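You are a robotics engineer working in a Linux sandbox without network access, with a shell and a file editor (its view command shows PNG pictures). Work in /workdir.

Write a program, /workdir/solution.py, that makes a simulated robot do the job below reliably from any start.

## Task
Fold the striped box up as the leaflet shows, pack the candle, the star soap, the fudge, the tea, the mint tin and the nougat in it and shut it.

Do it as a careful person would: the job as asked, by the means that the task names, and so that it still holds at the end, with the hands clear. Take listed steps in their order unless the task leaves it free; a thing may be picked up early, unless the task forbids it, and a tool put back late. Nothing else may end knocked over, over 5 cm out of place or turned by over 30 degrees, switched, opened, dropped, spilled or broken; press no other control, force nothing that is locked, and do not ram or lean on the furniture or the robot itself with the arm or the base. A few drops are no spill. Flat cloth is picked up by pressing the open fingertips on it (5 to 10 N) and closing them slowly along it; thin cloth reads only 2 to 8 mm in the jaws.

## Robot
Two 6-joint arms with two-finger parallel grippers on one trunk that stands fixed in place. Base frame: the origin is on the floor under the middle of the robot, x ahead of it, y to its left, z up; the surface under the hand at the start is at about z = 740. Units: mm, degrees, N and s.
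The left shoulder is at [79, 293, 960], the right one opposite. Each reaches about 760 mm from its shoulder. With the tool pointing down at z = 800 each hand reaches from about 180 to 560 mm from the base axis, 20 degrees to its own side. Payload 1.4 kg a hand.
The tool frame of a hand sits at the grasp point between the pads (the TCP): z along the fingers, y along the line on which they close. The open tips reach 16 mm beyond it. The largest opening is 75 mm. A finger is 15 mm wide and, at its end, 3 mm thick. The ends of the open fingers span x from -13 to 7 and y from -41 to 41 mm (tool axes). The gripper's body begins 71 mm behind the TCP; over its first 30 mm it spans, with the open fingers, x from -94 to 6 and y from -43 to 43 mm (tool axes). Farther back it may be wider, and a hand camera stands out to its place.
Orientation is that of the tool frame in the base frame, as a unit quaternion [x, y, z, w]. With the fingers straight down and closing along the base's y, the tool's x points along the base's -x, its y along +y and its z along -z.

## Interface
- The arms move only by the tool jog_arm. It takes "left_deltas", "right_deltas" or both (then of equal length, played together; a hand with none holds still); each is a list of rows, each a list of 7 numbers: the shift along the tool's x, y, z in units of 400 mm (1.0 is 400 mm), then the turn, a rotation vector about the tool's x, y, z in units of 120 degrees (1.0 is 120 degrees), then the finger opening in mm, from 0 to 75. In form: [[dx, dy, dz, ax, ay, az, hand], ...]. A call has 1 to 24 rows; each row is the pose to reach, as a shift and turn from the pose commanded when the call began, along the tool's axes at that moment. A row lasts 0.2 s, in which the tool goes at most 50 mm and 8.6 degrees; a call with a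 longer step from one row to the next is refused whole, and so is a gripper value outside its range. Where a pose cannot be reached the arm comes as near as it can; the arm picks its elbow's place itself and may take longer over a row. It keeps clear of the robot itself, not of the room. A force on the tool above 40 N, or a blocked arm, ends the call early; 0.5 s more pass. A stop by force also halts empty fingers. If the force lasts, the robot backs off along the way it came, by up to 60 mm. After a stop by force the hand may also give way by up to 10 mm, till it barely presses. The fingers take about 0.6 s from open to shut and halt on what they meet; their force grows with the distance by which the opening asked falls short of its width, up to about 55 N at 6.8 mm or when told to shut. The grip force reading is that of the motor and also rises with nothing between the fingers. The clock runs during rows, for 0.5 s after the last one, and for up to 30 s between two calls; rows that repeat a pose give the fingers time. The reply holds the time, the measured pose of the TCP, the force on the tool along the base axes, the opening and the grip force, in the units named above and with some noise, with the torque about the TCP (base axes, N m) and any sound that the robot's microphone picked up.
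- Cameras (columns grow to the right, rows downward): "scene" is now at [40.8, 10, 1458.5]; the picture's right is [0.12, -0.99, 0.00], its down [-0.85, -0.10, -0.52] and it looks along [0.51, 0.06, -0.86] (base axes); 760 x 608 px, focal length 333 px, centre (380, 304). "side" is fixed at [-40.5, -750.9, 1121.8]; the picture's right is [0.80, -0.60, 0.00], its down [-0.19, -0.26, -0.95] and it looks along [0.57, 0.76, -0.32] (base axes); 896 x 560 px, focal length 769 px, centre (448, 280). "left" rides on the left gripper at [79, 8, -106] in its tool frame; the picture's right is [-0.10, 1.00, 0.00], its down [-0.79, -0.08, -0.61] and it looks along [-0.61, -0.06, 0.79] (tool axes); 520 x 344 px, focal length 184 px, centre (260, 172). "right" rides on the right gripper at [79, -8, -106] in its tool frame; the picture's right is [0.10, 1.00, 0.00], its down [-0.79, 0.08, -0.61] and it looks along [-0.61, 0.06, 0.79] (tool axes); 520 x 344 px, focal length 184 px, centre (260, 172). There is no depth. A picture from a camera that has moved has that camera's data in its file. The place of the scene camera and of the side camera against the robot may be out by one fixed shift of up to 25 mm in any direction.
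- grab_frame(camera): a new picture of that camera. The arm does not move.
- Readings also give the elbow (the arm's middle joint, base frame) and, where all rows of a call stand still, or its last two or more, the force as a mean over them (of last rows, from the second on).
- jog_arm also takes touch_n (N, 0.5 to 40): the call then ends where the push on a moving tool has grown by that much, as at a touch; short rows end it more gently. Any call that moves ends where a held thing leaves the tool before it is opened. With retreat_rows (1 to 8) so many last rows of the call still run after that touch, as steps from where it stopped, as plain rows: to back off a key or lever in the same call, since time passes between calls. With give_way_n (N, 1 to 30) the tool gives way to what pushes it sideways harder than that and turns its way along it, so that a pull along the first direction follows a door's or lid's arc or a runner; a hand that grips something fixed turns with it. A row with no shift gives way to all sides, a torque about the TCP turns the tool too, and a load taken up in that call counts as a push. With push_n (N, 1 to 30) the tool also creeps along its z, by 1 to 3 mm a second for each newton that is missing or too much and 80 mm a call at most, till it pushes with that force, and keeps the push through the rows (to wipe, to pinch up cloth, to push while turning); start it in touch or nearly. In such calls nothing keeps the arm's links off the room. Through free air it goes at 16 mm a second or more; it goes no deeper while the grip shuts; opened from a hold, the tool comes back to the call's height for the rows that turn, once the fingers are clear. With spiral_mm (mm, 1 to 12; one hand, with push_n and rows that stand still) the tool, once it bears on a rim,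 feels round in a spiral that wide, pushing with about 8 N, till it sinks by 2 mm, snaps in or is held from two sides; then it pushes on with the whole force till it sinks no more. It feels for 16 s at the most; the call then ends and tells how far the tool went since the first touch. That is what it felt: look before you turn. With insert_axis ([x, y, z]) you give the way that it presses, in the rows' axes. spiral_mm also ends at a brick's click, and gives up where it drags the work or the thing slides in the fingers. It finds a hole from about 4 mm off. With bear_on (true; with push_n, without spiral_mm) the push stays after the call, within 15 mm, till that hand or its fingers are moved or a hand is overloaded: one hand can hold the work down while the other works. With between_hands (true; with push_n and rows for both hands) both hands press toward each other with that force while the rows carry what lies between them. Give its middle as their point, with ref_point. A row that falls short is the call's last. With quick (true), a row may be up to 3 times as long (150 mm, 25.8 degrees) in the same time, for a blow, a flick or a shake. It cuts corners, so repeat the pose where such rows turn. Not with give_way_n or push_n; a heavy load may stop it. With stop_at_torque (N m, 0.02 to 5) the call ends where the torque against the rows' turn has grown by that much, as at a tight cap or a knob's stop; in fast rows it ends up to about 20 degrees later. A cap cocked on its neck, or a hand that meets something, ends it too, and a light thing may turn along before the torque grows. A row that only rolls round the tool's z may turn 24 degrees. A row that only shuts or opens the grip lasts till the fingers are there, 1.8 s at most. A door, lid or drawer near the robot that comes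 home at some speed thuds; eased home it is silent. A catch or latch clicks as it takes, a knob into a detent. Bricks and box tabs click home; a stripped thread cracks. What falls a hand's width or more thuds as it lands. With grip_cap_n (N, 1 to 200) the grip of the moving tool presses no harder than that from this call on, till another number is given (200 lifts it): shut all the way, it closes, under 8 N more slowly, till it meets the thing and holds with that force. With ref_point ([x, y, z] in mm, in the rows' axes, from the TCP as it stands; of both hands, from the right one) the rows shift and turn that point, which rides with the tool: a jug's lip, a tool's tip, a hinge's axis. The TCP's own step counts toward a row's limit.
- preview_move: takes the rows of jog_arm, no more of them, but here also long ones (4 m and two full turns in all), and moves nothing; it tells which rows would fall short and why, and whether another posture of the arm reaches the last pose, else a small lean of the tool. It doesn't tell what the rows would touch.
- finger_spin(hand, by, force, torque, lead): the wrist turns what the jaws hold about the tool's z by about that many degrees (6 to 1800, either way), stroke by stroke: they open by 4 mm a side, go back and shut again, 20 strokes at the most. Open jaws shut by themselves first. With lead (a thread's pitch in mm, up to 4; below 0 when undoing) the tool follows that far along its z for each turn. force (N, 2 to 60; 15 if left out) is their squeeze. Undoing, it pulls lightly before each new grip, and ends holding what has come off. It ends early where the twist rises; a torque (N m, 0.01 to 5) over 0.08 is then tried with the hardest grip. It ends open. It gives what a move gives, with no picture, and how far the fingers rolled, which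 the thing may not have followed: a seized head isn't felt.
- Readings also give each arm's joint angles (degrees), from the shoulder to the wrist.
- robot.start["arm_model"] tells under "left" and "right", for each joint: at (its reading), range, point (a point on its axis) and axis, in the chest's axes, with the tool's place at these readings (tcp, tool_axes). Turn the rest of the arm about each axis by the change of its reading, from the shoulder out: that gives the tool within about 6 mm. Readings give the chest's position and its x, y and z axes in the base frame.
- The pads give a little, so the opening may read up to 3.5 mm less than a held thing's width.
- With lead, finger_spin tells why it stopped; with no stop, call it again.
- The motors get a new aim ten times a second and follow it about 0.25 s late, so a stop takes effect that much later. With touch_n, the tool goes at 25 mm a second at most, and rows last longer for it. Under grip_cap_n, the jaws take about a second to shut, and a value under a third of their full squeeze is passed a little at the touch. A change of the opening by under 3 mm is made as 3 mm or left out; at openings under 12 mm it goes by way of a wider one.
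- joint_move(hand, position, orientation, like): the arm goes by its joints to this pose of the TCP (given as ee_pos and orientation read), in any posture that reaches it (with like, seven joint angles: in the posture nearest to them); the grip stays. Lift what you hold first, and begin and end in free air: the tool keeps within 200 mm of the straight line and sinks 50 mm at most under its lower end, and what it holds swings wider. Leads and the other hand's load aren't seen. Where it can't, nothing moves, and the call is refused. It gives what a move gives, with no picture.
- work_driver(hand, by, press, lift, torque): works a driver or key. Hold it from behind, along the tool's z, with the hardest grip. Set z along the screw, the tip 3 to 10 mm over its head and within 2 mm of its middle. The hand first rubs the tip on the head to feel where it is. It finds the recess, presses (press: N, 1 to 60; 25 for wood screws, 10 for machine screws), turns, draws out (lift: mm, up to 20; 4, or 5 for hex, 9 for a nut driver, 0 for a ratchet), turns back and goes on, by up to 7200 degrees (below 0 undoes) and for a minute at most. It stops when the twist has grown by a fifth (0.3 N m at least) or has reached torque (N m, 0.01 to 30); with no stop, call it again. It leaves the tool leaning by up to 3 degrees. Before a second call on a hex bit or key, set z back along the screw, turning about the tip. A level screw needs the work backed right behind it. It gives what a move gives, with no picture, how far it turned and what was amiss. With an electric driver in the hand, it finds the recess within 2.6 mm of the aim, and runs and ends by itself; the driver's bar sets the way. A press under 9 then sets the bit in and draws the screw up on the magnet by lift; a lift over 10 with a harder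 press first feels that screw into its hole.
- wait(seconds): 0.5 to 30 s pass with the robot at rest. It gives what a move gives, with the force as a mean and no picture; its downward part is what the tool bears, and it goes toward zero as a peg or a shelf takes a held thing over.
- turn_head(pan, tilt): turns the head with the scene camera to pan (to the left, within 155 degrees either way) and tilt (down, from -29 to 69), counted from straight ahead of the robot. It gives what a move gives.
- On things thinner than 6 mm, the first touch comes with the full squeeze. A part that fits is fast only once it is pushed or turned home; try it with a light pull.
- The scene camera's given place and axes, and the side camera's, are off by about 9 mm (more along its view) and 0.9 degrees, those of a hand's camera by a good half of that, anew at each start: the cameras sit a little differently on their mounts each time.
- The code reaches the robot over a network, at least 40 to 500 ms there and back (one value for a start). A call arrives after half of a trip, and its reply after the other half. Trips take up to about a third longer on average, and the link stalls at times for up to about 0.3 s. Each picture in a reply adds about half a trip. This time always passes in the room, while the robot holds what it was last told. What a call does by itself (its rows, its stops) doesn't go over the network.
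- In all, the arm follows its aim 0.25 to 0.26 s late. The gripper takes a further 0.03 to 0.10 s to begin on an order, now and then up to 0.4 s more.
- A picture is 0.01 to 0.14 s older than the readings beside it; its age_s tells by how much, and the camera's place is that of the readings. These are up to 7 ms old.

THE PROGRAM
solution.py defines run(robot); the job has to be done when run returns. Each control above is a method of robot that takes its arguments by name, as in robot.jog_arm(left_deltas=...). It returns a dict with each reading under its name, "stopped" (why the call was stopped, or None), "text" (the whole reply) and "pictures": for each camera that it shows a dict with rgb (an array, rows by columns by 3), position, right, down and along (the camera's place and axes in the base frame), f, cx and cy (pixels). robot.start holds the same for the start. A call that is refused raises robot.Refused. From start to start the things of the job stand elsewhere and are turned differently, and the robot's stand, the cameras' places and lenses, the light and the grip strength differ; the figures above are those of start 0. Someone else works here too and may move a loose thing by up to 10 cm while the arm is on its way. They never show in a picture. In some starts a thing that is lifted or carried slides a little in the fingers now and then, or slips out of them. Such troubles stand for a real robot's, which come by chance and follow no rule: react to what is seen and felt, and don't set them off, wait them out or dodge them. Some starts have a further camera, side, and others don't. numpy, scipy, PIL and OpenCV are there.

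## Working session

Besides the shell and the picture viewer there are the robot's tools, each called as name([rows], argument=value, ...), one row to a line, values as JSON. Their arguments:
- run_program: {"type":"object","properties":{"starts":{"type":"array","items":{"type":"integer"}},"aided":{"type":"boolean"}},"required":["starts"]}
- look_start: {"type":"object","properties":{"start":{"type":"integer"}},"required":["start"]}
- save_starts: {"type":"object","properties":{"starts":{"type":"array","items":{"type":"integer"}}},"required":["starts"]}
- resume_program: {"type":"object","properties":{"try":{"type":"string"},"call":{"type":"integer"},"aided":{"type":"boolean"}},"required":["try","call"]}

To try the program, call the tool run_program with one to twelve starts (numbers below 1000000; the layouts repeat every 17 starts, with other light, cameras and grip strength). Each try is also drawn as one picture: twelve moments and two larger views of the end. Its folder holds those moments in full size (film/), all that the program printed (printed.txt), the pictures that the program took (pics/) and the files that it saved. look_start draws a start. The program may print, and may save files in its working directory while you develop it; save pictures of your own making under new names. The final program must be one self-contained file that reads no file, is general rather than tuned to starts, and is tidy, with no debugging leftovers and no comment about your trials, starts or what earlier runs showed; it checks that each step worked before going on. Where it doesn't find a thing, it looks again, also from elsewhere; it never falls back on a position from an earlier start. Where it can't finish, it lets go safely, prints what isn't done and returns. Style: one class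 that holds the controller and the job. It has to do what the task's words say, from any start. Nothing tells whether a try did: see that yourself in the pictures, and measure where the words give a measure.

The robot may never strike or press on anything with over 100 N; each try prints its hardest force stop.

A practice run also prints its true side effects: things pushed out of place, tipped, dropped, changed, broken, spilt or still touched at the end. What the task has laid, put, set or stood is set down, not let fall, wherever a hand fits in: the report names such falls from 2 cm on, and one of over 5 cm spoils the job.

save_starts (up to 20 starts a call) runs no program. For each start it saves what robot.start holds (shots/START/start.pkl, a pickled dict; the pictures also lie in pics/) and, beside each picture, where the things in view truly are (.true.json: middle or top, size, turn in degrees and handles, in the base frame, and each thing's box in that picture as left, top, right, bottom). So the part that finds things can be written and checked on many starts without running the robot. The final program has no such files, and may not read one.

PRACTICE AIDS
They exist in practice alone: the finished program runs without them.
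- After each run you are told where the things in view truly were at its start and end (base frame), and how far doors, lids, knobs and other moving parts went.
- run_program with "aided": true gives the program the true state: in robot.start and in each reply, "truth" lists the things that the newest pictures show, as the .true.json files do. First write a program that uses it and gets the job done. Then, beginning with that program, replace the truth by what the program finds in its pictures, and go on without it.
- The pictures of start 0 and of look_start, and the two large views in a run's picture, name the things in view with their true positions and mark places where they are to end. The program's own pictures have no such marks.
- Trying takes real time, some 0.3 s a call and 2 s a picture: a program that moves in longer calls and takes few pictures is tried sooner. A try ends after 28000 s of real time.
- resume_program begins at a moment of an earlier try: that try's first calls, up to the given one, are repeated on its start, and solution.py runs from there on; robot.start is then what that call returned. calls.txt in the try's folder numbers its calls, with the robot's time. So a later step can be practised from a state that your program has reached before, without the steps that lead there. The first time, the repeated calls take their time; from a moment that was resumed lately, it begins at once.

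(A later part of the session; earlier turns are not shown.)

run_program(starts=[84,85,86,87,88,89,90,91,92,93,94,95])

```text
start 84: the program ran to its end; ended at 1588 s after 642 calls; force stops 0; side effects: none; picture: runs/082_start84/film.png
truly, at the start (base frame, mm): striped box middle [326.0, -103.0, 741.0], turned 167.0 degrees; candle middle [388.0, 230.0, 759.0], turned -4.0 degrees; striped box inside top [325.0, -104.0, 742.0], turned 167.0 degrees; star soap middle [458.0, 223.0, 758.0], turned -17.0 degrees; fudge middle [378.0, 151.0, 760.0], turned 79.0 degrees; tea middle [447.0, 141.0, 760.0], turned -2.0 degrees; mint tin middle [367.0, 71.0, 760.0], turned -20.0 degrees; nougat middle [437.0, 62.0, 760.0], turned 87.0 degrees; striped box right side middle [212.0, -76.0, 741.0], turned to 0.0 degrees (shut 90.0, open 0.0); striped box right front ear middle [234.0, 18.0, 741.0], turned to -0.0 degrees (shut 90.0, open 0.0); treats board middle [413.0, 146.0, 746.0], turned -8.0 degrees; striped box front wall middle [347.0, -10.0, 741.0], turned to -0.1 degrees (shut 90.0, open 0.0); striped box wall top middle [354.0, 18.0, 741.0], turned to 0.0 degrees (shut 90.0, open 0.0); striped box inner wall middle [360.0, 45.0, 741.0], turned to 0.0 degrees (shut 90.0, open 0.0); striped box right back ear middle [190.0, -169.0, 741.0], turned to 0.0 degrees (shut 90.0, open 0.0); striped box back wall middle [304.0, -196.0, 741.0], turned to 0.0 degrees (shut 90.0, open 0.0)
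truly, at the end (base frame, mm): striped box middle [386.0, -92.0, 741.0], turned 173.0 degrees; candle middle [425.0, -127.0, 752.0], turned -74.0 degrees; striped box inside top [386.0, -94.0, 742.0], turned 173.0 degrees; star soap middle [339.0, -117.0, 751.0], turned -44.0 degrees; fudge middle [380.0, -124.0, 751.0], turned 82.0 degrees; tea middle [430.0, -78.0, 752.0], turned -8.0 degrees; mint tin middle [346.0, -60.0, 751.0], turned -54.0 degrees; nougat middle [387.0, -69.0, 751.0], turned 83.0 degrees; treats board middle [414.0, 146.0, 744.0], turned -7.0 degrees; striped box wall top middle [395.0, -25.0, 793.0], turned to 91.7 degrees (shut 90.0, open 0.0); striped box front wall middle [395.0, -23.0, 767.0], turned to 89.5 degrees (shut 90.0, open 0.0); striped box lid flap middle [394.0, -32.0, 773.0], turned to 88.1 degrees (shut 90.0, open 0.0); striped box inner wall middle [394.0, -28.0, 767.0], turned to 87.5 degrees (shut 90.0, open 0.0); striped box right lid wing middle [298.0, -83.0, 774.0], turned to 88.0 degrees (shut 90.0, open 0.0); striped box right side middle [295.0, -81.0, 767.0], turned to 89.5 degrees (shut 90.0, open 0.0); striped box left front ear middle [456.0, -34.0, 767.0], turned to 89.6 degrees (shut 90.0, open 0.0)
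truly, parts that move: striped box right side turns from 90 (shut) to 0 (open) degrees: 0 at the start, 0 to 148.2 on the way, 89.5 at the end; striped box right front ear turns from 90 (shut) to 0 (open) degrees: -0 at the start, -16.1 to 152.6 on the way, 89.6 at the end; striped box front wall turns from 90 (shut) to 0 (open) degrees: -0.1 at the start, -0.7 to 90.6 on the way, 89.5 at the end; striped box wall top turns from 90 (shut) to 0 (open) degrees: 0 at the start, -1.7 to 97.1 on the way, 91.7 at the end; striped box inner wall turns from 90 (shut) to 0 (open) degrees: 0 at the start, -0.1 to 136.1 on the way, 87.5 at the end; striped box right back ear turns from 90 (shut) to 0 (open) degrees: 0 at the start, -16.7 to 154.9 on the way, 89.5 at the end; striped box back wall turns from 90 (shut) to 0 (open) degrees: 0 at the start, -1.2 to 90.5 on the way, 87.6 at the end; striped box left side turns from 90 (shut) to 0 (open) degrees: -0 at the start, -0 to 147.6 on the way, 89.5 at the end
Next: prepare the work
Next: raise the sides
Next: set the sides upright
Next: bend the inner wall
Next: fold the near front ear
Next: fold the far front ear
Next: raise the front wall
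Next: roll and lock the inner wall
Trouble: the inner wall didn't come over the ears
Next: fold the far back ear
Next: fold the near back ear
Next: raise the back wall
Next: crease the near wing
Next: crease the far wing
Next: crease the flap
Next: set the box down
Next: pack the candle
Next: pack the star soap
Next: pack the fudge
Trouble: stopped in row 5 (left hand): the held thing left the tool; the commanded pose is now the measured one
Next: pack the tea
Next: pack the mint tin
Next: pack the nougat
Next: check that all is packed
Next: shut the lid
Next: take the hands away
The box is folded, packed and shut.

start 85: the program ran to its end; ended at 1361 s after 648 calls; force stops 0; side effects: none; picture: runs/082_start85/film.png
truly, at the start (base frame, mm): striped box middle [513.0, -133.0, 741.0], turned 169.0 degrees; candle middle [398.0, 155.0, 760.0], turned 40.0 degrees; striped box inside top [513.0, -134.0, 742.0], turned 169.0 degrees; star soap middle [454.0, 198.0, 758.0], turned 27.0 degrees; fudge middle [445.0, 90.0, 760.0], turned 123.0 degrees; tea middle [502.0, 131.0, 760.0], turned 42.0 degrees; mint tin middle [491.0, 26.0, 760.0], turned 24.0 degrees; nougat middle [548.0, 66.0, 760.0], turned 130.0 degrees; striped box right side middle [398.0, -111.0, 741.0], turned to 0.0 degrees (shut 90.0, open 0.0); striped box right back ear middle [381.0, -204.0, 741.0], turned to 0.0 degrees (shut 90.0, open 0.0); striped box right front ear middle [417.0, -16.0, 741.0], turned to -0.0 degrees (shut 90.0, open 0.0); treats board middle [473.0, 111.0, 746.0], turned 36.0 degrees; striped box right lid wing middle [371.0, -301.0, 741.0], turned to 0.0 degrees (shut 90.0, open 0.0); striped box back wall middle [495.0, -227.0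, 741.0], turned to 0.0 degrees (shut 90.0, open 0.0); striped box front wall middle [532.0, -39.0, 741.0], turned to -0.0 degrees (shut 90.0, open 0.0); striped box wall top middle [537.0, -11.0, 741.0], turned to -0.0 degrees (shut 90.0, open 0.0)
truly, at the end (base frame, mm): striped box middle [367.0, -103.0, 741.0], turned -169.0 degrees; candle middle [413.0, -121.0, 752.0], turned 9.0 degrees; striped box inside top [367.0, -105.0, 742.0], turned -169.0 degrees; star soap middle [330.0, -141.0, 751.0], turned -24.0 degrees; fudge middle [372.0, -137.0, 751.0], turned 101.0 degrees; tea middle [403.0, -77.0, 752.0], turned 11.0 degrees; mint tin middle [319.0, -91.0, 751.0], turned 11.0 degrees; nougat middle [363.0, -84.0, 751.0], turned 101.0 degrees; treats board middle [470.0, 110.0, 744.0], turned 34.0 degrees; striped box wall top middle [354.0, -37.0, 793.0], turned to 86.3 degrees (shut 90.0, open 0.0); striped box front wall middle [354.0, -35.0, 767.0], turned to 89.5 degrees (shut 90.0, open 0.0); striped box inner wall middle [355.0, -40.0, 768.0], turned to 92.9 degrees (shut 90.0, open 0.0); striped box left front ear middle [415.0, -26.0, 767.0], turned to 89.6 degrees (shut 90.0, open 0.0); striped box lid flap middle [355.0, -42.0, 765.0], turned to 88.1 degrees (shut 90.0, open 0.0); striped box right front ear middle [293.0, -49.0, 767.0], turned to 89.6 degrees (shut 90.0, open 0.0); striped box right back ear middle [317.0, -181.0, 767.0], turned to 89.8 degrees (shut 90.0, open 0.0)
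truly, parts that move: striped box right side turns from 90 (shut) to 0 (open) degrees: 0 at the start, 0 to 146.5 on the way, 89.4 at the end; striped box right back ear turns from 90 (shut) to 0 (open) degrees: 0 at the start, -12.1 to 151.4 on the way, 89.8 at the end; striped box right front ear turns from 90 (shut) to 0 (open) degrees: -0 at the start, -11.8 to 152.5 on the way, 89.6 at the end; striped box right lid wing turns from 90 (shut) to 0 (open) degrees: 0 at the start, -0.6 to 154.1 on the way, 88 at the end; striped box back wall turns from 90 (shut) to 0 (open) degrees: 0 at the start, -1.3 to 90.5 on the way, 90.3 at the end; striped box front wall turns from 90 (shut) to 0 (open) degrees: -0 at the start, -1.9 to 90.5 on the way, 89.5 at the end; striped box wall top turns from 90 (shut) to 0 (open) degrees: -0 at the start, -0.8 to 92.1 on the way, 86.3 at the end; striped box lid flap turns from 90 (shut) to 0 (open) degrees: -0 at the start, -10 to 135.3 on the way, 88.1 at the end
Next: prepare the work
Next: raise the sides
Next: set the sides upright
Next: bend the inner wall
Next: fold the near front ear
Next: fold the far front ear
Next: raise the front wall
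Next: roll and lock the inner wall
Next: fold the far back ear
Next: fold the near back ear
Next: raise the back wall
Next: crease the near wing
Next: crease the far wing
Next: crease the flap
Next: set the box down
Next: pack the candle
Trouble: stopped in row 5 (left hand): the held thing left the tool; the commanded pose is now the measured one
Next: pack the star soap
Next: pack the fudge
Next: pack the tea
Next: pack the mint tin
Next: pack the nougat
Next: check that all is packed
Next: shut the lid
Next: take the hands away
The box is folded, packed and shut.

start 86: the program ran to its end; ended at 1309 s after 633 calls; force stops 2, the hardest at 40 N; side effects: none; picture: runs/082_start86/film.png
truly, at the start (base frame, mm): striped box middle [318.0, -116.0, 741.0], turned -157.0 degrees; candle middle [378.0, 150.0, 759.0], turned 99.0 degrees; striped box inside top [319.0, -117.0, 742.0], turned -157.0 degrees; star soap middle [370.0, 220.0, 758.0], turned 86.0 degrees; fudge middle [458.0, 157.0, 758.0], turned -178.0 degrees; tea middle [452.0, 227.0, 759.0], turned 101.0 degrees; mint tin middle [538.0, 164.0, 758.0], turned 83.0 degrees; nougat middle [531.0, 234.0, 758.0], turned -171.0 degrees; striped box front wall middle [281.0, -27.0, 741.0], turned to -0.0 degrees (shut 90.0, open 0.0); treats board middle [455.0, 192.0, 744.0], turned 95.0 degrees; striped box wall top middle [270.0, -1.0, 741.0], turned to -0.0 degrees (shut 90.0, open 0.0); striped box inner wall middle [259.0, 24.0, 741.0], turned to -0.0 degrees (shut 90.0, open 0.0); striped box right front ear middle [173.0, -72.0, 741.0], turned to -0.0 degrees (shut 90.0, open 0.0); striped box right side middle [210.0, -161.0, 741.0], turned to -0.0 degrees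 (shut 90.0, open 0.0); striped box left front ear middle [388.0, 19.0, 741.0], turned to -0.0 degrees (shut 90.0, open 0.0); striped box left side middle [426.0, -70.0, 741.0], turned to -0.0 degrees (shut 90.0, open 0.0)
truly, at the end (base frame, mm): striped box middle [413.0, -51.0, 741.0], turned 177.0 degrees; candle middle [455.0, -78.0, 752.0], turned 60.0 degrees; striped box inside top [413.0, -52.0, 742.0], turned 177.0 degrees; star soap middle [368.0, -76.0, 751.0], turned 34.0 degrees; fudge middle [413.0, -82.0, 751.0], turned 88.0 degrees; tea middle [456.0, -29.0, 752.0], turned 86.0 degrees; mint tin middle [370.0, -23.0, 751.0], turned 39.0 degrees; nougat middle [415.0, -23.0, 751.0], turned 88.0 degrees; treats board middle [455.0, 192.0, 744.0], turned 95.0 degrees; striped box wall top middle [416.0, 17.0, 793.0], turned to 82.8 degrees (shut 90.0, open 0.0); striped box front wall middle [417.0, 19.0, 767.0], turned to 89.5 degrees (shut 90.0, open 0.0); striped box inner wall middle [416.0, 14.0, 768.0], turned to 96.3 degrees (shut 90.0, open 0.0); striped box lid flap middle [416.0, 11.0, 765.0], turned to 88.1 degrees (shut 90.0, open 0.0); striped box left front ear middle [478.0, 14.0, 767.0], turned to 89.6 degrees (shut 90.0, open 0.0); striped box right lid wing middle [325.0, -47.0, 770.0], turned to 88.0 degrees (shut 90.0, open 0.0); striped box right side middle [322.0, -47.0, 767.0], turned to 89.3 degrees (shut 90.0, open 0.0)
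truly, parts that move: striped box front wall turns from 90 (shut) to 0 (open) degrees: -0 at the start, -1.2 to 90.5 on the way, 89.5 at the end; striped box wall top turns from 90 (shut) to 0 (open) degrees: -0 at the start, -1 to 88.7 on the way, 82.8 at the end; striped box inner wall turns from 90 (shut) to 0 (open) degrees: -0 at the start, -0.1 to 127.3 on the way, 96.3 at the end; striped box right front ear turns from 90 (shut) to 0 (open) degrees: -0 at the start, -18.8 to 152.4 on the way, 89.6 at the end; striped box right side turns from 90 (shut) to 0 (open) degrees: -0 at the start, -0 to 149.1 on the way, 89.3 at the end; striped box left front ear turns from 90 (shut) to 0 (open) degrees: -0 at the start, -8.5 to 153.3 on the way, 89.6 at the end; striped box left side turns from 90 (shut) to 0 (open) degrees: -0 at the start, -0 to 144.8 on the way, 89.3 at the end; striped box back wall turns from 90 (shut) to 0 (open) degrees: -0 at the start, -1.4 to 90.5 on the way, 90.3 at the end
Next: prepare the work
Next: raise the sides
Next: set the sides upright
Next: bend the inner wall
Next: fold the near front ear
Next: fold the far front ear
Next: raise the front wall
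Next: roll and lock the inner wall
Next: fold the far back ear
Next: fold the near back ear
Next: raise the back wall
Next: crease the near wing
Next: crease the far wing
Next: crease the flap
Next: set the box down
Next: pack the candle
Next: pack the star soap
Next: pack the fudge
Next: pack the tea
Next: pack the mint tin
Next: pack the nougat
Next: check that all is packed
Next: shut the lid
Next: take the hands away
The box is folded, packed and shut.

start 87: the program ran to its end; ended at 1403 s after 656 calls; force stops 0; side effects: none; picture: runs/082_start87/film.png
truly, at the start (base frame, mm): striped box middle [506.0, -108.0, 741.0], turned 166.0 degrees; candle middle [463.0, 82.0, 761.0], turned 158.0 degrees; striped box inside top [506.0, -109.0, 742.0], turned 166.0 degrees; star soap middle [399.0, 111.0, 760.0], turned 145.0 degrees; fudge middle [498.0, 154.0, 760.0], turned -119.0 degrees; tea middle [435.0, 184.0, 760.0], turned 160.0 degrees; mint tin middle [533.0, 225.0, 759.0], turned 142.0 degrees; nougat middle [470.0, 256.0, 758.0], turned -112.0 degrees; treats board middle [467.0, 169.0, 746.0], turned 154.0 degrees; striped box right side middle [393.0, -80.0, 741.0], turned to 0.0 degrees (shut 90.0, open 0.0); striped box right back ear middle [370.0, -172.0, 741.0], turned to 0.0 degrees (shut 90.0, open 0.0); striped box right front ear middle [416.0, 14.0, 741.0], turned to 0.1 degrees (shut 90.0, open 0.0); striped box inner wall middle [543.0, 40.0, 741.0], turned to -0.0 degrees (shut 90.0, open 0.0); striped box right lid wing middle [356.0, -267.0, 741.0], turned to 0.0 degrees (shut 90.0, open 0.0); striped box wall top middle [536.0, 13.0, 741.0], turned to -0.0 degrees (shut 90.0, open 0.0); striped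 box back wall middle [483.0, -201.0, 741.0], turned to 0.0 degrees (shut 90.0, open 0.0)
truly, at the end (base frame, mm): striped box middle [394.0, -71.0, 741.0], turned 176.0 degrees; candle middle [433.0, -99.0, 752.0], turned 122.0 degrees; striped box inside top [394.0, -72.0, 742.0], turned 176.0 degrees; star soap middle [345.0, -97.0, 751.0], turned 102.0 degrees; fudge middle [389.0, -105.0, 751.0], turned -95.0 degrees; tea middle [437.0, -48.0, 752.0], turned 89.0 degrees; mint tin middle [351.0, -43.0, 751.0], turned 77.0 degrees; nougat middle [392.0, -49.0, 751.0], turned -94.0 degrees; treats board middle [467.0, 169.0, 744.0], turned 154.0 degrees; striped box right front ear middle [336.0, 0.0, 767.0], turned to 89.6 degrees (shut 90.0, open 0.0); striped box wall top middle [398.0, -3.0, 793.0], turned to 85.2 degrees (shut 90.0, open 0.0); striped box front wall middle [398.0, -1.0, 767.0], turned to 89.5 degrees (shut 90.0, open 0.0); striped box inner wall middle [398.0, -6.0, 768.0], turned to 93.9 degrees (shut 90.0, open 0.0); striped box lid flap middle [398.0, -9.0, 765.0], turned to 88.2 degrees (shut 90.0, open 0.0); striped box left front ear middle [460.0, -7.0, 767.0], turned to 89.6 degrees (shut 90.0, open 0.0); striped box right lid wing middle [306.0, -66.0, 770.0], turned to 88.0 degrees (shut 90.0, open 0.0)
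truly, parts that move: striped box right side turns from 90 (shut) to 0 (open) degrees: 0 at the start, 0 to 152 on the way, 89.3 at the end; striped box right back ear turns from 90 (shut) to 0 (open) degrees: 0 at the start, -27.6 to 151.2 on the way, 89.8 at the end; striped box right front ear turns from 90 (shut) to 0 (open) degrees: 0.1 at the start, -27.3 to 152.6 on the way, 89.6 at the end; striped box inner wall turns from 90 (shut) to 0 (open) degrees: -0 at the start, -0.1 to 140.7 on the way, 93.9 at the end; striped box right lid wing turns from 90 (shut) to 0 (open) degrees: 0 at the start, -0.6 to 151 on the way, 88 at the end; striped box wall top turns from 90 (shut) to 0 (open) degrees: -0 at the start, -1.1 to 90.3 on the way, 85.2 at the end; striped box back wall turns from 90 (shut) to 0 (open) degrees: 0 at the start, -0.6 to 90.5 on the way, 90.3 at the end; striped box front wall turns from 90 (shut) to 0 (open) degrees: -0.1 at the start, -2.9 to 90.5 on the way, 89.5 at the end
Next: prepare the work
Next: raise the sides
Trouble: the right hand has no hold on the card
Next: set the sides upright
Next: bend the inner wall
Next: fold the near front ear
Next: fold the far front ear
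Next: raise the front wall
Next: roll and lock the inner wall
Next: fold the far back ear
Next: fold the near back ear
Next: raise the back wall
Next: crease the near wing
Next: crease the far wing
Next: crease the flap
Next: set the box down
Next: pack the candle
Next: pack the star soap
Next: pack the fudge
Next: pack the tea
Next: pack the mint tin
Next: pack the nougat
Next: check that all is packed
Next: shut the lid
Next: take the hands away
The box is folded, packed and shut.

start 88: the program ran to its end; ended at 1274 s after 618 calls; force stops 0; side effects: none; picture: runs/082_start88/film.png
truly, at the start (base frame, mm): striped box middle [464.0, -308.0, 741.0], turned 26.0 degrees; candle middle [490.0, 141.0, 759.0], turned -90.0 degrees; striped box inside top [463.0, -306.0, 742.0], turned 26.0 degrees; star soap middle [488.0, 71.0, 758.0], turned -103.0 degrees; fudge middle [410.0, 147.0, 758.0], turned -7.0 degrees; tea middle [406.0, 77.0, 759.0], turned -88.0 degrees; mint tin middle [331.0, 152.0, 758.0], turned -106.0 degrees; nougat middle [326.0, 83.0, 758.0], turned 0.0 degrees; treats board middle [408.0, 112.0, 744.0], turned -94.0 degrees; striped box lid flap middle [342.0, -60.0, 741.0], turned to 0.0 degrees (shut 90.0, open 0.0); striped box left lid wing middle [283.0, -183.0, 741.0], turned to 0.0 degrees (shut 90.0, open 0.0); striped box lid middle [381.0, -139.0, 741.0], turned to 0.0 degrees (shut 90.0, open 0.0); striped box left back ear middle [317.0, -274.0, 741.0], turned to 0.0 degrees (shut 90.0, open 0.0); striped box back wall middle [422.0, -222.0, 741.0], turned to -0.0 degrees (shut 90.0, open 0.0); striped box right lid wing middle [476.0, -89.0, 741.0], turned to 0.0 degrees (shut 90.0, open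 0.0); striped box left side middle [359.0, -359.0, 741.0], turned to -0.0 degrees (shut 90.0, open 0.0)
truly, at the end (base frame, mm): striped box middle [385.0, -65.0, 741.0], turned 174.0 degrees; candle middle [424.0, -93.0, 752.0], turned -134.0 degrees; striped box inside top [385.0, -66.0, 742.0], turned 174.0 degrees; star soap middle [334.0, -90.0, 751.0], turned 173.0 degrees; fudge middle [381.0, -91.0, 751.0], turned -96.0 degrees; tea middle [429.0, -40.0, 752.0], turned -96.0 degrees; mint tin middle [342.0, -31.0, 751.0], turned -145.0 degrees; nougat middle [386.0, -35.0, 751.0], turned -95.0 degrees; treats board middle [408.0, 112.0, 744.0], turned -94.0 degrees; striped box right front ear middle [330.0, 8.0, 767.0], turned to 89.6 degrees (shut 90.0, open 0.0); striped box wall top middle [392.0, 2.0, 793.0], turned to 91.7 degrees (shut 90.0, open 0.0); striped box front wall middle [392.0, 5.0, 767.0], turned to 89.5 degrees (shut 90.0, open 0.0); striped box inner wall middle [391.0, 0.0, 767.0], turned to 87.5 degrees (shut 90.0, open 0.0); striped box lid flap middle [391.0, -3.0, 765.0], turned to 88.0 degrees (shut 90.0, open 0.0); striped box right lid wing middle [297.0, -57.0, 770.0], turned to 88.0 degrees (shut 90.0, open 0.0); striped box right side middle [294.0, -56.0, 767.0], turned to 89.4 degrees (shut 90.0, open 0.0)
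truly, parts that move: striped box lid flap turns from 90 (shut) to 0 (open) degrees: 0 at the start, -13.3 to 135.4 on the way, 88 at the end; striped box left lid wing turns from 90 (shut) to 0 (open) degrees: 0 at the start, 0 to 153.7 on the way, 88.1 at the end; striped box lid turns from 90 (shut) to 0 (open) degrees: 0 at the start, -1.6 to 92.2 on the way, 92.2 at the end; striped box left back ear turns from 90 (shut) to 0 (open) degrees: 0 at the start, -10.1 to 152.3 on the way, 89.9 at the end; striped box back wall turns from 90 (shut) to 0 (open) degrees: -0 at the start, -1.1 to 90.5 on the way, 90.4 at the end; striped box right lid wing turns from 90 (shut) to 0 (open) degrees: 0 at the start, -0.4 to 151.6 on the way, 88 at the end; striped box left side turns from 90 (shut) to 0 (open) degrees: -0 at the start, -0 to 145.5 on the way, 89.5 at the end; striped box left front ear turns from 90 (shut) to 0 (open) degrees: -0 at the start, -9.7 to 153 on the way, 89.6 at the end
Next: prepare the work
Next: raise the sides
Next: set the sides upright
Next: bend the inner wall
Next: fold the near front ear
Next: fold the far front ear
Next: raise the front wall
Next: roll and lock the inner wall
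Next: fold the far back ear
Next: fold the near back ear
Next: raise the back wall
Next: crease the near wing
Next: crease the far wing
Next: crease the flap
Next: set the box down
Next: pack the candle
Trouble: stopped in row 5 (left hand): the held thing left the tool; the commanded pose is now the measured one
Next: pack the star soap
Trouble: the star soap isn't between the fingers
Next: pack the fudge
Next: pack the tea
Next: pack the mint tin
Next: pack the nougat
Next: check that all is packed
Next: shut the lid
Next: take the hands away
The box is folded, packed and shut.

start 89: the program ran to its end; ended at 1434 s after 591 calls; force stops 0; side effects: none; picture: runs/082_start89/film.png
truly, at the start (base frame, mm): striped box middle [337.0, -166.0, 741.0], turned -174.0 degrees; candle middle [334.0, 123.0, 759.0], turned 177.0 degrees; striped box inside top [337.0, -167.0, 742.0], turned -174.0 degrees; star soap middle [264.0, 130.0, 758.0], turned 164.0 degrees; fudge middle [344.0, 203.0, 758.0], turned -100.0 degrees; tea middle [274.0, 211.0, 759.0], turned 179.0 degrees; mint tin middle [353.0, 282.0, 758.0], turned 161.0 degrees; nougat middle [284.0, 291.0, 758.0], turned -93.0 degrees; striped box inner wall middle [320.0, -15.0, 741.0], turned to -0.0 degrees (shut 90.0, open 0.0); striped box wall top middle [323.0, -43.0, 741.0], turned to -0.0 degrees (shut 90.0, open 0.0); striped box front wall middle [326.0, -71.0, 741.0], turned to -0.0 degrees (shut 90.0, open 0.0); striped box right front ear middle [210.0, -83.0, 741.0], turned to -0.0 degrees (shut 90.0, open 0.0); treats board middle [309.0, 207.0, 744.0], turned 173.0 degrees; striped box left front ear middle [442.0, -57.0, 741.0], turned to -0.0 degrees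 (shut 90.0, open 0.0); striped box right side middle [220.0, -178.0, 741.0], turned to -0.0 degrees (shut 90.0, open 0.0); striped box left side middle [453.0, -153.0, 741.0], turned to -0.0 degrees (shut 90.0, open 0.0)
truly, at the end (base frame, mm): striped box middle [380.0, -54.0, 741.0], turned 170.0 degrees; candle middle [419.0, -84.0, 752.0], turned 137.0 degrees; striped box inside top [380.0, -55.0, 742.0], turned 170.0 degrees; star soap middle [331.0, -78.0, 751.0], turned 170.0 degrees; fudge middle [373.0, -83.0, 751.0], turned -100.0 degrees; tea middle [425.0, -37.0, 752.0], turned 170.0 degrees; mint tin middle [341.0, -20.0, 751.0], turned 84.0 degrees; nougat middle [383.0, -30.0, 751.0], turned -99.0 degrees; treats board middle [309.0, 207.0, 744.0], turned 173.0 degrees; striped box right front ear middle [330.0, 23.0, 767.0], turned to 89.6 degrees (shut 90.0, open 0.0); striped box wall top middle [391.0, 13.0, 793.0], turned to 90.3 degrees (shut 90.0, open 0.0); striped box front wall middle [392.0, 15.0, 767.0], turned to 89.5 degrees (shut 90.0, open 0.0); striped box lid flap middle [390.0, 7.0, 773.0], turned to 88.2 degrees (shut 90.0, open 0.0); striped box inner wall middle [391.0, 10.0, 767.0], turned to 88.9 degrees (shut 90.0, open 0.0); striped box right lid wing middle [293.0, -41.0, 774.0], turned to 88.0 degrees (shut 90.0, open 0.0); striped box right side middle [290.0, -39.0, 767.0], turned to 89.4 degrees (shut 90.0, open 0.0)
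truly, parts that move: striped box inner wall turns from 90 (shut) to 0 (open) degrees: -0 at the start, -0.1 to 133.4 on the way, 88.9 at the end; striped box wall top turns from 90 (shut) to 0 (open) degrees: -0 at the start, -2.3 to 96.7 on the way, 90.3 at the end; striped box front wall turns from 90 (shut) to 0 (open) degrees: -0 at the start, -0.9 to 90.5 on the way, 89.5 at the end; striped box right front ear turns from 90 (shut) to 0 (open) degrees: -0 at the start, -23.4 to 152.3 on the way, 89.6 at the end; striped box left front ear turns from 90 (shut) to 0 (open) degrees: -0 at the start, -13.2 to 152.8 on the way, 89.6 at the end; striped box right side turns from 90 (shut) to 0 (open) degrees: -0 at the start, -0 to 150.8 on the way, 89.4 at the end; striped box left side turns from 90 (shut) to 0 (open) degrees: -0 at the start, -0 to 147.1 on the way, 89.5 at the end; striped box lid flap turns from 90 (shut) to 0 (open) degrees: 0 at the start, -12 to 135.7 on the way, 88.2 at the end
Next: prepare the work
Next: raise the sides
Next: set the sides upright
Next: bend the inner wall
Next: fold the near front ear
Next: fold the far front ear
Next: raise the front wall
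Next: roll and lock the inner wall
Next: fold the far back ear
Next: fold the near back ear
Next: raise the back wall
Next: crease the near wing
Next: crease the far wing
Next: crease the flap
Next: set the box down
Next: pack the candle
Next: pack the star soap
Next: pack the fudge
Next: pack the tea
Next: pack the mint tin
Next: pack the nougat
Next: check that all is packed
Next: shut the lid
Next: take the hands away
The box is folded, packed and shut.

start 90: the program ran to its end; ended at 1293 s after 627 calls; force stops 2, the hardest at 40 N; side effects: none; picture: runs/082_start90/film.png
truly, at the start (base frame, mm): striped box middle [468.0, -316.0, 741.0], turned -153.0 degrees; candle middle [493.0, 128.0, 759.0], turned 71.0 degrees; striped box inside top [469.0, -317.0, 742.0], turned -153.0 degrees; star soap middle [518.0, 194.0, 758.0], turned 58.0 degrees; fudge middle [567.0, 98.0, 758.0], turned 154.0 degrees; tea middle [594.0, 162.0, 759.0], turned 73.0 degrees; mint tin middle [641.0, 67.0, 758.0], turned 55.0 degrees; nougat middle [668.0, 132.0, 758.0], turned 161.0 degrees; striped box inner wall middle [398.0, -181.0, 741.0], turned to 0.0 degrees (shut 90.0, open 0.0); striped box wall top middle [411.0, -206.0, 741.0], turned to -0.0 degrees (shut 90.0, open 0.0); striped box front wall middle [424.0, -231.0, 741.0], turned to -0.0 degrees (shut 90.0, open 0.0); striped box right front ear middle [320.0, -283.0, 741.0], turned to -0.0 degrees (shut 90.0, open 0.0); striped box left front ear middle [528.0, -177.0, 741.0], turned to -0.0 degrees (shut 90.0, open 0.0); striped box right side middle [364.0, -369.0, 741.0], turned to -0.0 degrees (shut 90.0, open 0.0); striped box left side middle [572.0, -262.0, 741.0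], turned to -0.0 degrees (shut 90.0, open 0.0); treats board middle [581.0, 130.0, 744.0], turned 67.0 degrees
truly, at the end (base frame, mm): striped box middle [408.0, -35.0, 741.0], turned 171.0 degrees; candle middle [445.0, -67.0, 752.0], turned 18.0 degrees; striped box inside top [408.0, -36.0, 742.0], turned 171.0 degrees; star soap middle [360.0, -58.0, 751.0], turned 28.0 degrees; fudge middle [404.0, -65.0, 751.0], turned 83.0 degrees; tea middle [455.0, -16.0, 752.0], turned -7.0 degrees; mint tin middle [372.0, -6.0, 751.0], turned -12.0 degrees; nougat middle [412.0, -11.0, 751.0], turned 83.0 degrees; striped box right front ear middle [357.0, 41.0, 767.0], turned to 89.6 degrees (shut 90.0, open 0.0); striped box wall top middle [418.0, 32.0, 793.0], turned to 89.1 degrees (shut 90.0, open 0.0); striped box front wall middle [419.0, 34.0, 767.0], turned to 89.5 degrees (shut 90.0, open 0.0); striped box lid flap middle [417.0, 26.0, 772.0], turned to 88.0 degrees (shut 90.0, open 0.0); striped box inner wall middle [418.0, 29.0, 767.0], turned to 90.1 degrees (shut 90.0, open 0.0); striped box right lid wing middle [321.0, -23.0, 774.0], turned to 88.0 degrees (shut 90.0, open 0.0); striped box right side middle [318.0, -21.0, 767.0], turned to 89.4 degrees (shut 90.0, open 0.0); striped box left front ear middle [480.0, 22.0, 767.0], turned to 89.6 degrees (shut 90.0, open 0.0)
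truly, parts that move: striped box inner wall turns from 90 (shut) to 0 (open) degrees: 0 at the start, -0.2 to 127.8 on the way, 90.1 at the end; striped box wall top turns from 90 (shut) to 0 (open) degrees: -0 at the start, -1.5 to 93.6 on the way, 89.1 at the end; striped box front wall turns from 90 (shut) to 0 (open) degrees: -0 at the start, -2.4 to 90.5 on the way, 89.5 at the end; striped box right front ear turns from 90 (shut) to 0 (open) degrees: -0 at the start, -16 to 152.9 on the way, 89.6 at the end; striped box left front ear turns from 90 (shut) to 0 (open) degrees: -0 at the start, -13.3 to 152.7 on the way, 89.6 at the end; striped box right side turns from 90 (shut) to 0 (open) degrees: -0 at the start, -0 to 148.3 on the way, 89.4 at the end; striped box left side turns from 90 (shut) to 0 (open) degrees: -0 at the start, -0 to 147.2 on the way, 89.3 at the end; striped box right back ear turns from 90 (shut) to 0 (open) degrees: 0 at the start, -16.6 to 151.7 on the way, 89.5 at the end
Next: prepare the work
Next: raise the sides
Next: set the sides upright
Next: bend the inner wall
Next: fold the near front ear
Next: fold the far front ear
Next: raise the front wall
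Next: roll and lock the inner wall
Next: fold the far back ear
Next: fold the near back ear
Next: raise the back wall
Next: crease the near wing
Next: crease the far wing
Next: crease the flap
Next: set the box down
Next: pack the candle
Next: pack the star soap
Next: pack the fudge
Next: pack the tea
Next: pack the mint tin
Next: pack the nougat
Next: check that all is packed
Next: shut the lid
Next: take the hands away
The box is folded, packed and shut.

start 91: the program ran to its end; ended at 120 s after 64 calls; force stops 0; side effects: none; picture: runs/082_start91/film.png
truly, at the start (base frame, mm): striped box middle [351.0, -184.0, 741.0], turned -153.0 degrees; candle middle [536.0, 56.0, 759.0], turned -154.0 degrees; striped box inside top [351.0, -185.0, 742.0], turned -153.0 degrees; star soap middle [471.0, 28.0, 758.0], turned -167.0 degrees; fudge middle [505.0, 130.0, 758.0], turned -71.0 degrees; tea middle [441.0, 104.0, 759.0], turned -152.0 degrees; mint tin middle [475.0, 204.0, 758.0], turned -170.0 degrees; nougat middle [410.0, 178.0, 758.0], turned -64.0 degrees; striped box front wall middle [307.0, -99.0, 741.0], turned to -0.0 degrees (shut 90.0, open 0.0); striped box wall top middle [294.0, -73.0, 741.0], turned to -0.0 degrees (shut 90.0, open 0.0); treats board middle [473.0, 117.0, 744.0], turned -158.0 degrees; striped box right front ear middle [203.0, -152.0, 741.0], turned to -0.0 degrees (shut 90.0, open 0.0); striped box inner wall middle [281.0, -49.0, 741.0], turned to -0.0 degrees (shut 90.0, open 0.0); striped box right side middle [247.0, -238.0, 741.0], turned to 0.0 degrees (shut 90.0, open 0.0); striped box left front ear middle [410.0, -44.0, 741.0], turned to -0.0 degrees (shut 90.0, open 0.0); striped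 box back wall middle [395.0, -269.0, 741.0], turned to -0.0 degrees (shut 90.0, open 0.0)
truly, at the end (base frame, mm): striped box middle [351.0, -184.0, 741.0], turned -153.0 degrees; candle middle [536.0, 56.0, 759.0], turned -154.0 degrees; striped box inside top [351.0, -185.0, 742.0], turned -153.0 degrees; star soap middle [471.0, 28.0, 758.0], turned -167.0 degrees; fudge middle [505.0, 130.0, 758.0], turned -71.0 degrees; tea middle [441.0, 104.0, 759.0], turned -152.0 degrees; mint tin middle [475.0, 204.0, 758.0], turned -170.0 degrees; nougat middle [410.0, 178.0, 758.0], turned -64.0 degrees; striped box right lid wing middle [343.0, -403.0, 741.0], turned to 0.0 degrees (shut 90.0, open 0.0); striped box right back ear middle [291.0, -322.0, 741.0], turned to 0.0 degrees (shut 90.0, open 0.0); striped box lid flap middle [478.0, -428.0, 741.0], turned to 0.0 degrees (shut 90.0, open 0.0); striped box lid middle [437.0, -350.0, 741.0], turned to 0.0 degrees (shut 90.0, open 0.0); treats board middle [473.0, 117.0, 744.0], turned -158.0 degrees; striped box right side middle [247.0, -238.0, 741.0], turned to 0.0 degrees (shut 90.0, open 0.0); striped box back wall middle [395.0, -269.0, 741.0], turned to -0.0 degrees (shut 90.0, open 0.0); striped box inner wall middle [281.0, -49.0, 741.0], turned to -0.0 degrees (shut 90.0, open 0.0)
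truly, parts that move: striped box front wall turns from 90 (shut) to 0 (open) degrees: -0 at the start, -0 to -0 on the way, -0 at the end; striped box wall top turns from 90 (shut) to 0 (open) degrees: -0 at the start, -0 to -0 on the way, -0 at the end; striped box right front ear turns from 90 (shut) to 0 (open) degrees: -0 at the start, -0 to -0 on the way, -0 at the end; striped box inner wall turns from 90 (shut) to 0 (open) degrees: -0 at the start, -0 to -0 on the way, -0 at the end; striped box right side turns from 90 (shut) to 0 (open) degrees: 0 at the start, 0 to 0 on the way, 0 at the end; striped box left front ear turns from 90 (shut) to 0 (open) degrees: -0 at the start, -0 to -0 on the way, -0 at the end; striped box back wall turns from 90 (shut) to 0 (open) degrees: -0 at the start, -0 to -0 on the way, -0 at the end; striped box left side turns from 90 (shut) to 0 (open) degrees: -0 at the start, -0 to -0 on the way, -0 at the end
Next: prepare the work
Trouble: the flat box wasn't found
Trouble: the flat box wasn't found
Trouble: the flat box wasn't found
Trouble: the flat box wasn't found
Trouble: the flat box wasn't found
Not done: prepare the work, raise the sides, set the sides upright, bend the inner wall, fold the near front ear, fold the far front ear, raise the front wall, roll and lock the inner wall, fold the far back ear, fold the near back ear, raise the back wall, crease the near wing, crease the far wing, crease the flap, set the box down, pack the candle, pack the star soap, pack the fudge, pack the tea, pack the mint tin, pack the nougat, check that all is packed, shut the lid, take the hands away

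start 92: the program ran to its end; ended at 1450 s after 633 calls; force stops 0; side effects: none; picture: runs/082_start92/film.png
truly, at the start (base frame, mm): striped box middle [445.0, -248.0, 741.0], turned 142.0 degrees; candle middle [501.0, 60.0, 759.0], turned -128.0 degrees; striped box inside top [444.0, -249.0, 742.0], turned 142.0 degrees; star soap middle [456.0, 6.0, 758.0], turned -141.0 degrees; fudge middle [441.0, 113.0, 758.0], turned -45.0 degrees; tea middle [395.0, 61.0, 759.0], turned -126.0 degrees; mint tin middle [381.0, 166.0, 758.0], turned -144.0 degrees; nougat middle [335.0, 114.0, 758.0], turned -38.0 degrees; treats board middle [418.0, 87.0, 744.0], turned -132.0 degrees; striped box right side middle [352.0, -176.0, 741.0], turned to 0.0 degrees (shut 90.0, open 0.0); striped box right front ear middle [412.0, -100.0, 741.0], turned to -0.0 degrees (shut 90.0, open 0.0); striped box right back ear middle [295.0, -252.0, 741.0], turned to 0.0 degrees (shut 90.0, open 0.0); striped box right lid wing middle [243.0, -334.0, 741.0], turned to 0.0 degrees (shut 90.0, open 0.0); striped box front wall middle [504.0, -172.0, 741.0], turned to -0.0 degrees (shut 90.0, open 0.0); striped box wall top middle [521.0, -150.0, 741.0], turned to -0.0 degrees (shut 90.0, open 0.0); striped box back wall middle [387.0, -324.0, 741.0], turned to -0.0 degrees (shut 90.0, open 0.0)
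truly, at the end (base frame, mm): striped box middle [354.0, -137.0, 741.0], turned -179.0 degrees; candle middle [397.0, -166.0, 752.0], turned -168.0 degrees; striped box inside top [354.0, -138.0, 742.0], turned -179.0 degrees; star soap middle [309.0, -171.0, 751.0], turned 177.0 degrees; fudge middle [354.0, -173.0, 751.0], turned -88.0 degrees; tea middle [395.0, -114.0, 752.0], turned -178.0 degrees; mint tin middle [308.0, -116.0, 751.0], turned 177.0 degrees; nougat middle [351.0, -114.0, 751.0], turned -88.0 degrees; treats board middle [418.0, 87.0, 744.0], turned -132.0 degrees; striped box right back ear middle [292.0, -205.0, 767.0], turned to 89.5 degrees (shut 90.0, open 0.0); striped box back wall middle [356.0, -207.0, 767.0], turned to 87.6 degrees (shut 90.0, open 0.0); striped box left back ear middle [419.0, -203.0, 767.0], turned to 89.5 degrees (shut 90.0, open 0.0); striped box wall top middle [353.0, -69.0, 793.0], turned to 91.3 degrees (shut 90.0, open 0.0); striped box lid middle [354.0, -142.0, 794.0], turned to 91.4 degrees (shut 90.0, open 0.0); striped box right front ear middle [291.0, -70.0, 767.0], turned to 89.6 degrees (shut 90.0, open 0.0); striped box right lid wing middle [266.0, -140.0, 774.0], turned to 88.0 degrees (shut 90.0, open 0.0)
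truly, parts that move: striped box right side turns from 90 (shut) to 0 (open) degrees: 0 at the start, 0 to 142.7 on the way, 89.4 at the end; striped box right front ear turns from 90 (shut) to 0 (open) degrees: -0 at the start, -6 to 152.7 on the way, 89.6 at the end; striped box right back ear turns from 90 (shut) to 0 (open) degrees: 0 at the start, -7.9 to 151.2 on the way, 89.5 at the end; striped box right lid wing turns from 90 (shut) to 0 (open) degrees: 0 at the start, -1 to 153.3 on the way, 88 at the end; striped box front wall turns from 90 (shut) to 0 (open) degrees: -0 at the start, -0.8 to 90.6 on the way, 89.5 at the end; striped box wall top turns from 90 (shut) to 0 (open) degrees: -0 at the start, -1.5 to 96.3 on the way, 91.3 at the end; striped box back wall turns from 90 (shut) to 0 (open) degrees: -0 at the start, -0.8 to 90.5 on the way, 87.6 at the end; striped box lid flap turns from 90 (shut) to 0 (open) degrees: 0 at the start, -8.8 to 136.7 on the way, 88.3 at the end
Next: prepare the work
Next: raise the sides
Next: set the sides upright
Next: bend the inner wall
Next: fold the near front ear
Next: fold the far front ear
Next: raise the front wall
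Next: roll and lock the inner wall
Trouble: the inner wall didn't come over the ears
Next: fold the far back ear
Next: fold the near back ear
Next: raise the back wall
Next: crease the near wing
Next: crease the far wing
Next: crease the flap
Next: set the box down
Next: pack the candle
Next: pack the star soap
Next: pack the fudge
Next: pack the tea
Next: pack the mint tin
Next: pack the nougat
Next: check that all is packed
Next: shut the lid
Next: take the hands away
The box is folded, packed and shut.

start 93: the program ran to its end; ended at 1253 s after 584 calls; force stops 0; side effects: none; picture: runs/082_start93/film.png
truly, at the start (base frame, mm): striped box middle [539.0, -227.0, 741.0], turned 149.0 degrees; candle middle [500.0, 64.0, 759.0], turned -147.0 degrees; striped box inside top [539.0, -228.0, 742.0], turned 149.0 degrees; star soap middle [439.0, 28.0, 758.0], turned -160.0 degrees; fudge middle [462.0, 134.0, 758.0], turned -64.0 degrees; tea middle [400.0, 100.0, 759.0], turned -145.0 degrees; mint tin middle [423.0, 204.0, 758.0], turned -163.0 degrees; nougat middle [362.0, 170.0, 758.0], turned -57.0 degrees; striped box right side middle [439.0, -167.0, 741.0], turned to -0.0 degrees (shut 90.0, open 0.0); striped box right back ear middle [390.0, -248.0, 741.0], turned to 0.0 degrees (shut 90.0, open 0.0); striped box right front ear middle [489.0, -84.0, 741.0], turned to -0.0 degrees (shut 90.0, open 0.0); striped box right lid wing middle [349.0, -336.0, 741.0], turned to 0.0 degrees (shut 90.0, open 0.0); treats board middle [431.0, 117.0, 744.0], turned -151.0 degrees; striped box back wall middle [490.0, -309.0, 741.0], turned to -0.0 degrees (shut 90.0, open 0.0); striped box front wall middle [589.0, -145.0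, 741.0], turned to -0.0 degrees (shut 90.0, open 0.0); striped box lid middle [442.0, -388.0, 741.0], turned to 0.0 degrees (shut 90.0, open 0.0)
truly, at the end (base frame, mm): striped box middle [401.0, -112.0, 741.0], turned 175.0 degrees; candle middle [442.0, -141.0, 752.0], turned 166.0 degrees; striped box inside top [401.0, -113.0, 742.0], turned 175.0 degrees; star soap middle [355.0, -139.0, 751.0], turned 172.0 degrees; fudge middle [398.0, -144.0, 751.0], turned -96.0 degrees; tea middle [447.0, -93.0, 752.0], turned 175.0 degrees; mint tin middle [361.0, -83.0, 751.0], turned 138.0 degrees; nougat middle [402.0, -86.0, 751.0], turned -95.0 degrees; treats board middle [431.0, 117.0, 744.0], turned -151.0 degrees; striped box right front ear middle [346.0, -39.0, 767.0], turned to 89.6 degrees (shut 90.0, open 0.0); striped box wall top middle [408.0, -45.0, 793.0], turned to 85.5 degrees (shut 90.0, open 0.0); striped box front wall middle [408.0, -43.0, 767.0], turned to 89.5 degrees (shut 90.0, open 0.0); striped box inner wall middle [408.0, -48.0, 768.0], turned to 93.7 degrees (shut 90.0, open 0.0); striped box lid flap middle [407.0, -51.0, 769.0], turned to 88.1 degrees (shut 90.0, open 0.0); striped box right back ear middle [332.0, -173.0, 767.0], turned to 89.5 degrees (shut 90.0, open 0.0); striped box back wall middle [395.0, -182.0, 767.0], turned to 89.0 degrees (shut 90.0, open 0.0)
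truly, parts that move: striped box right side turns from 90 (shut) to 0 (open) degrees: -0 at the start, -0 to 147.9 on the way, 89.4 at the end; striped box right back ear turns from 90 (shut) to 0 (open) degrees: 0 at the start, -15.3 to 151.9 on the way, 89.5 at the end; striped box right front ear turns from 90 (shut) to 0 (open) degrees: -0 at the start, -14.9 to 152.5 on the way, 89.6 at the end; striped box right lid wing turns from 90 (shut) to 0 (open) degrees: 0 at the start, 0 to 154.3 on the way, 88 at the end; striped box back wall turns from 90 (shut) to 0 (open) degrees: -0 at the start, -0.9 to 90.5 on the way, 89 at the end; striped box front wall turns from 90 (shut) to 0 (open) degrees: -0 at the start, -0.4 to 90.5 on the way, 89.5 at the end; striped box lid turns from 90 (shut) to 0 (open) degrees: 0 at the start, -1.4 to 92.2 on the way, 92 at the end; striped box lid flap turns from 90 (shut) to 0 (open) degrees: 0 at the start, -5.4 to 138.6 on the way, 88.1 at the end
Next: prepare the work
Next: raise the sides
Next: set the sides upright
Next: bend the inner wall
Next: fold the near front ear
Next: fold the far front ear
Next: raise the front wall
Next: roll and lock the inner wall
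Next: fold the far back ear
Next: fold the near back ear
Next: raise the back wall
Next: crease the near wing
Next: crease the far wing
Next: crease the flap
Next: set the box down
Next: pack the candle
Next: pack the star soap
Next: pack the fudge
Next: pack the tea
Next: pack the mint tin
Next: pack the nougat
Next: check that all is packed
Next: shut the lid
Next: take the hands away
The box is folded, packed and shut.

start 94: the program ran to its end; ended at 1522 s after 623 calls; force stops 1, the hardest at 40 N; side effects: none; picture: runs/082_start94/film.png
truly, at the start (base frame, mm): striped box middle [375.0, -199.0, 741.0], turned 161.0 degrees; candle middle [336.0, 97.0, 759.0], turned 101.0 degrees; striped box inside top [374.0, -200.0, 742.0], turned 161.0 degrees; star soap middle [325.0, 167.0, 758.0], turned 88.0 degrees; fudge middle [415.0, 107.0, 758.0], turned -176.0 degrees; tea middle [407.0, 176.0, 759.0], turned 103.0 degrees; mint tin middle [494.0, 117.0, 758.0], turned 85.0 degrees; nougat middle [486.0, 186.0, 758.0], turned -169.0 degrees; treats board middle [411.0, 142.0, 744.0], turned 97.0 degrees; striped box right front ear middle [295.0, -70.0, 741.0], turned to -0.0 degrees (shut 90.0, open 0.0); striped box right side middle [264.0, -162.0, 741.0], turned to -0.0 degrees (shut 90.0, open 0.0); striped box front wall middle [405.0, -108.0, 741.0], turned to -0.0 degrees (shut 90.0, open 0.0); striped box wall top middle [415.0, -82.0, 741.0], turned to -0.0 degrees (shut 90.0, open 0.0); striped box inner wall middle [423.0, -55.0, 741.0], turned to 0.0 degrees (shut 90.0, open 0.0); striped box right back ear middle [234.0, -252.0, 741.0], turned to 0.0 degrees (shut 90.0, open 0.0); striped box back wall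 middle [344.0, -290.0, 741.0], turned to -0.0 degrees (shut 90.0, open 0.0)
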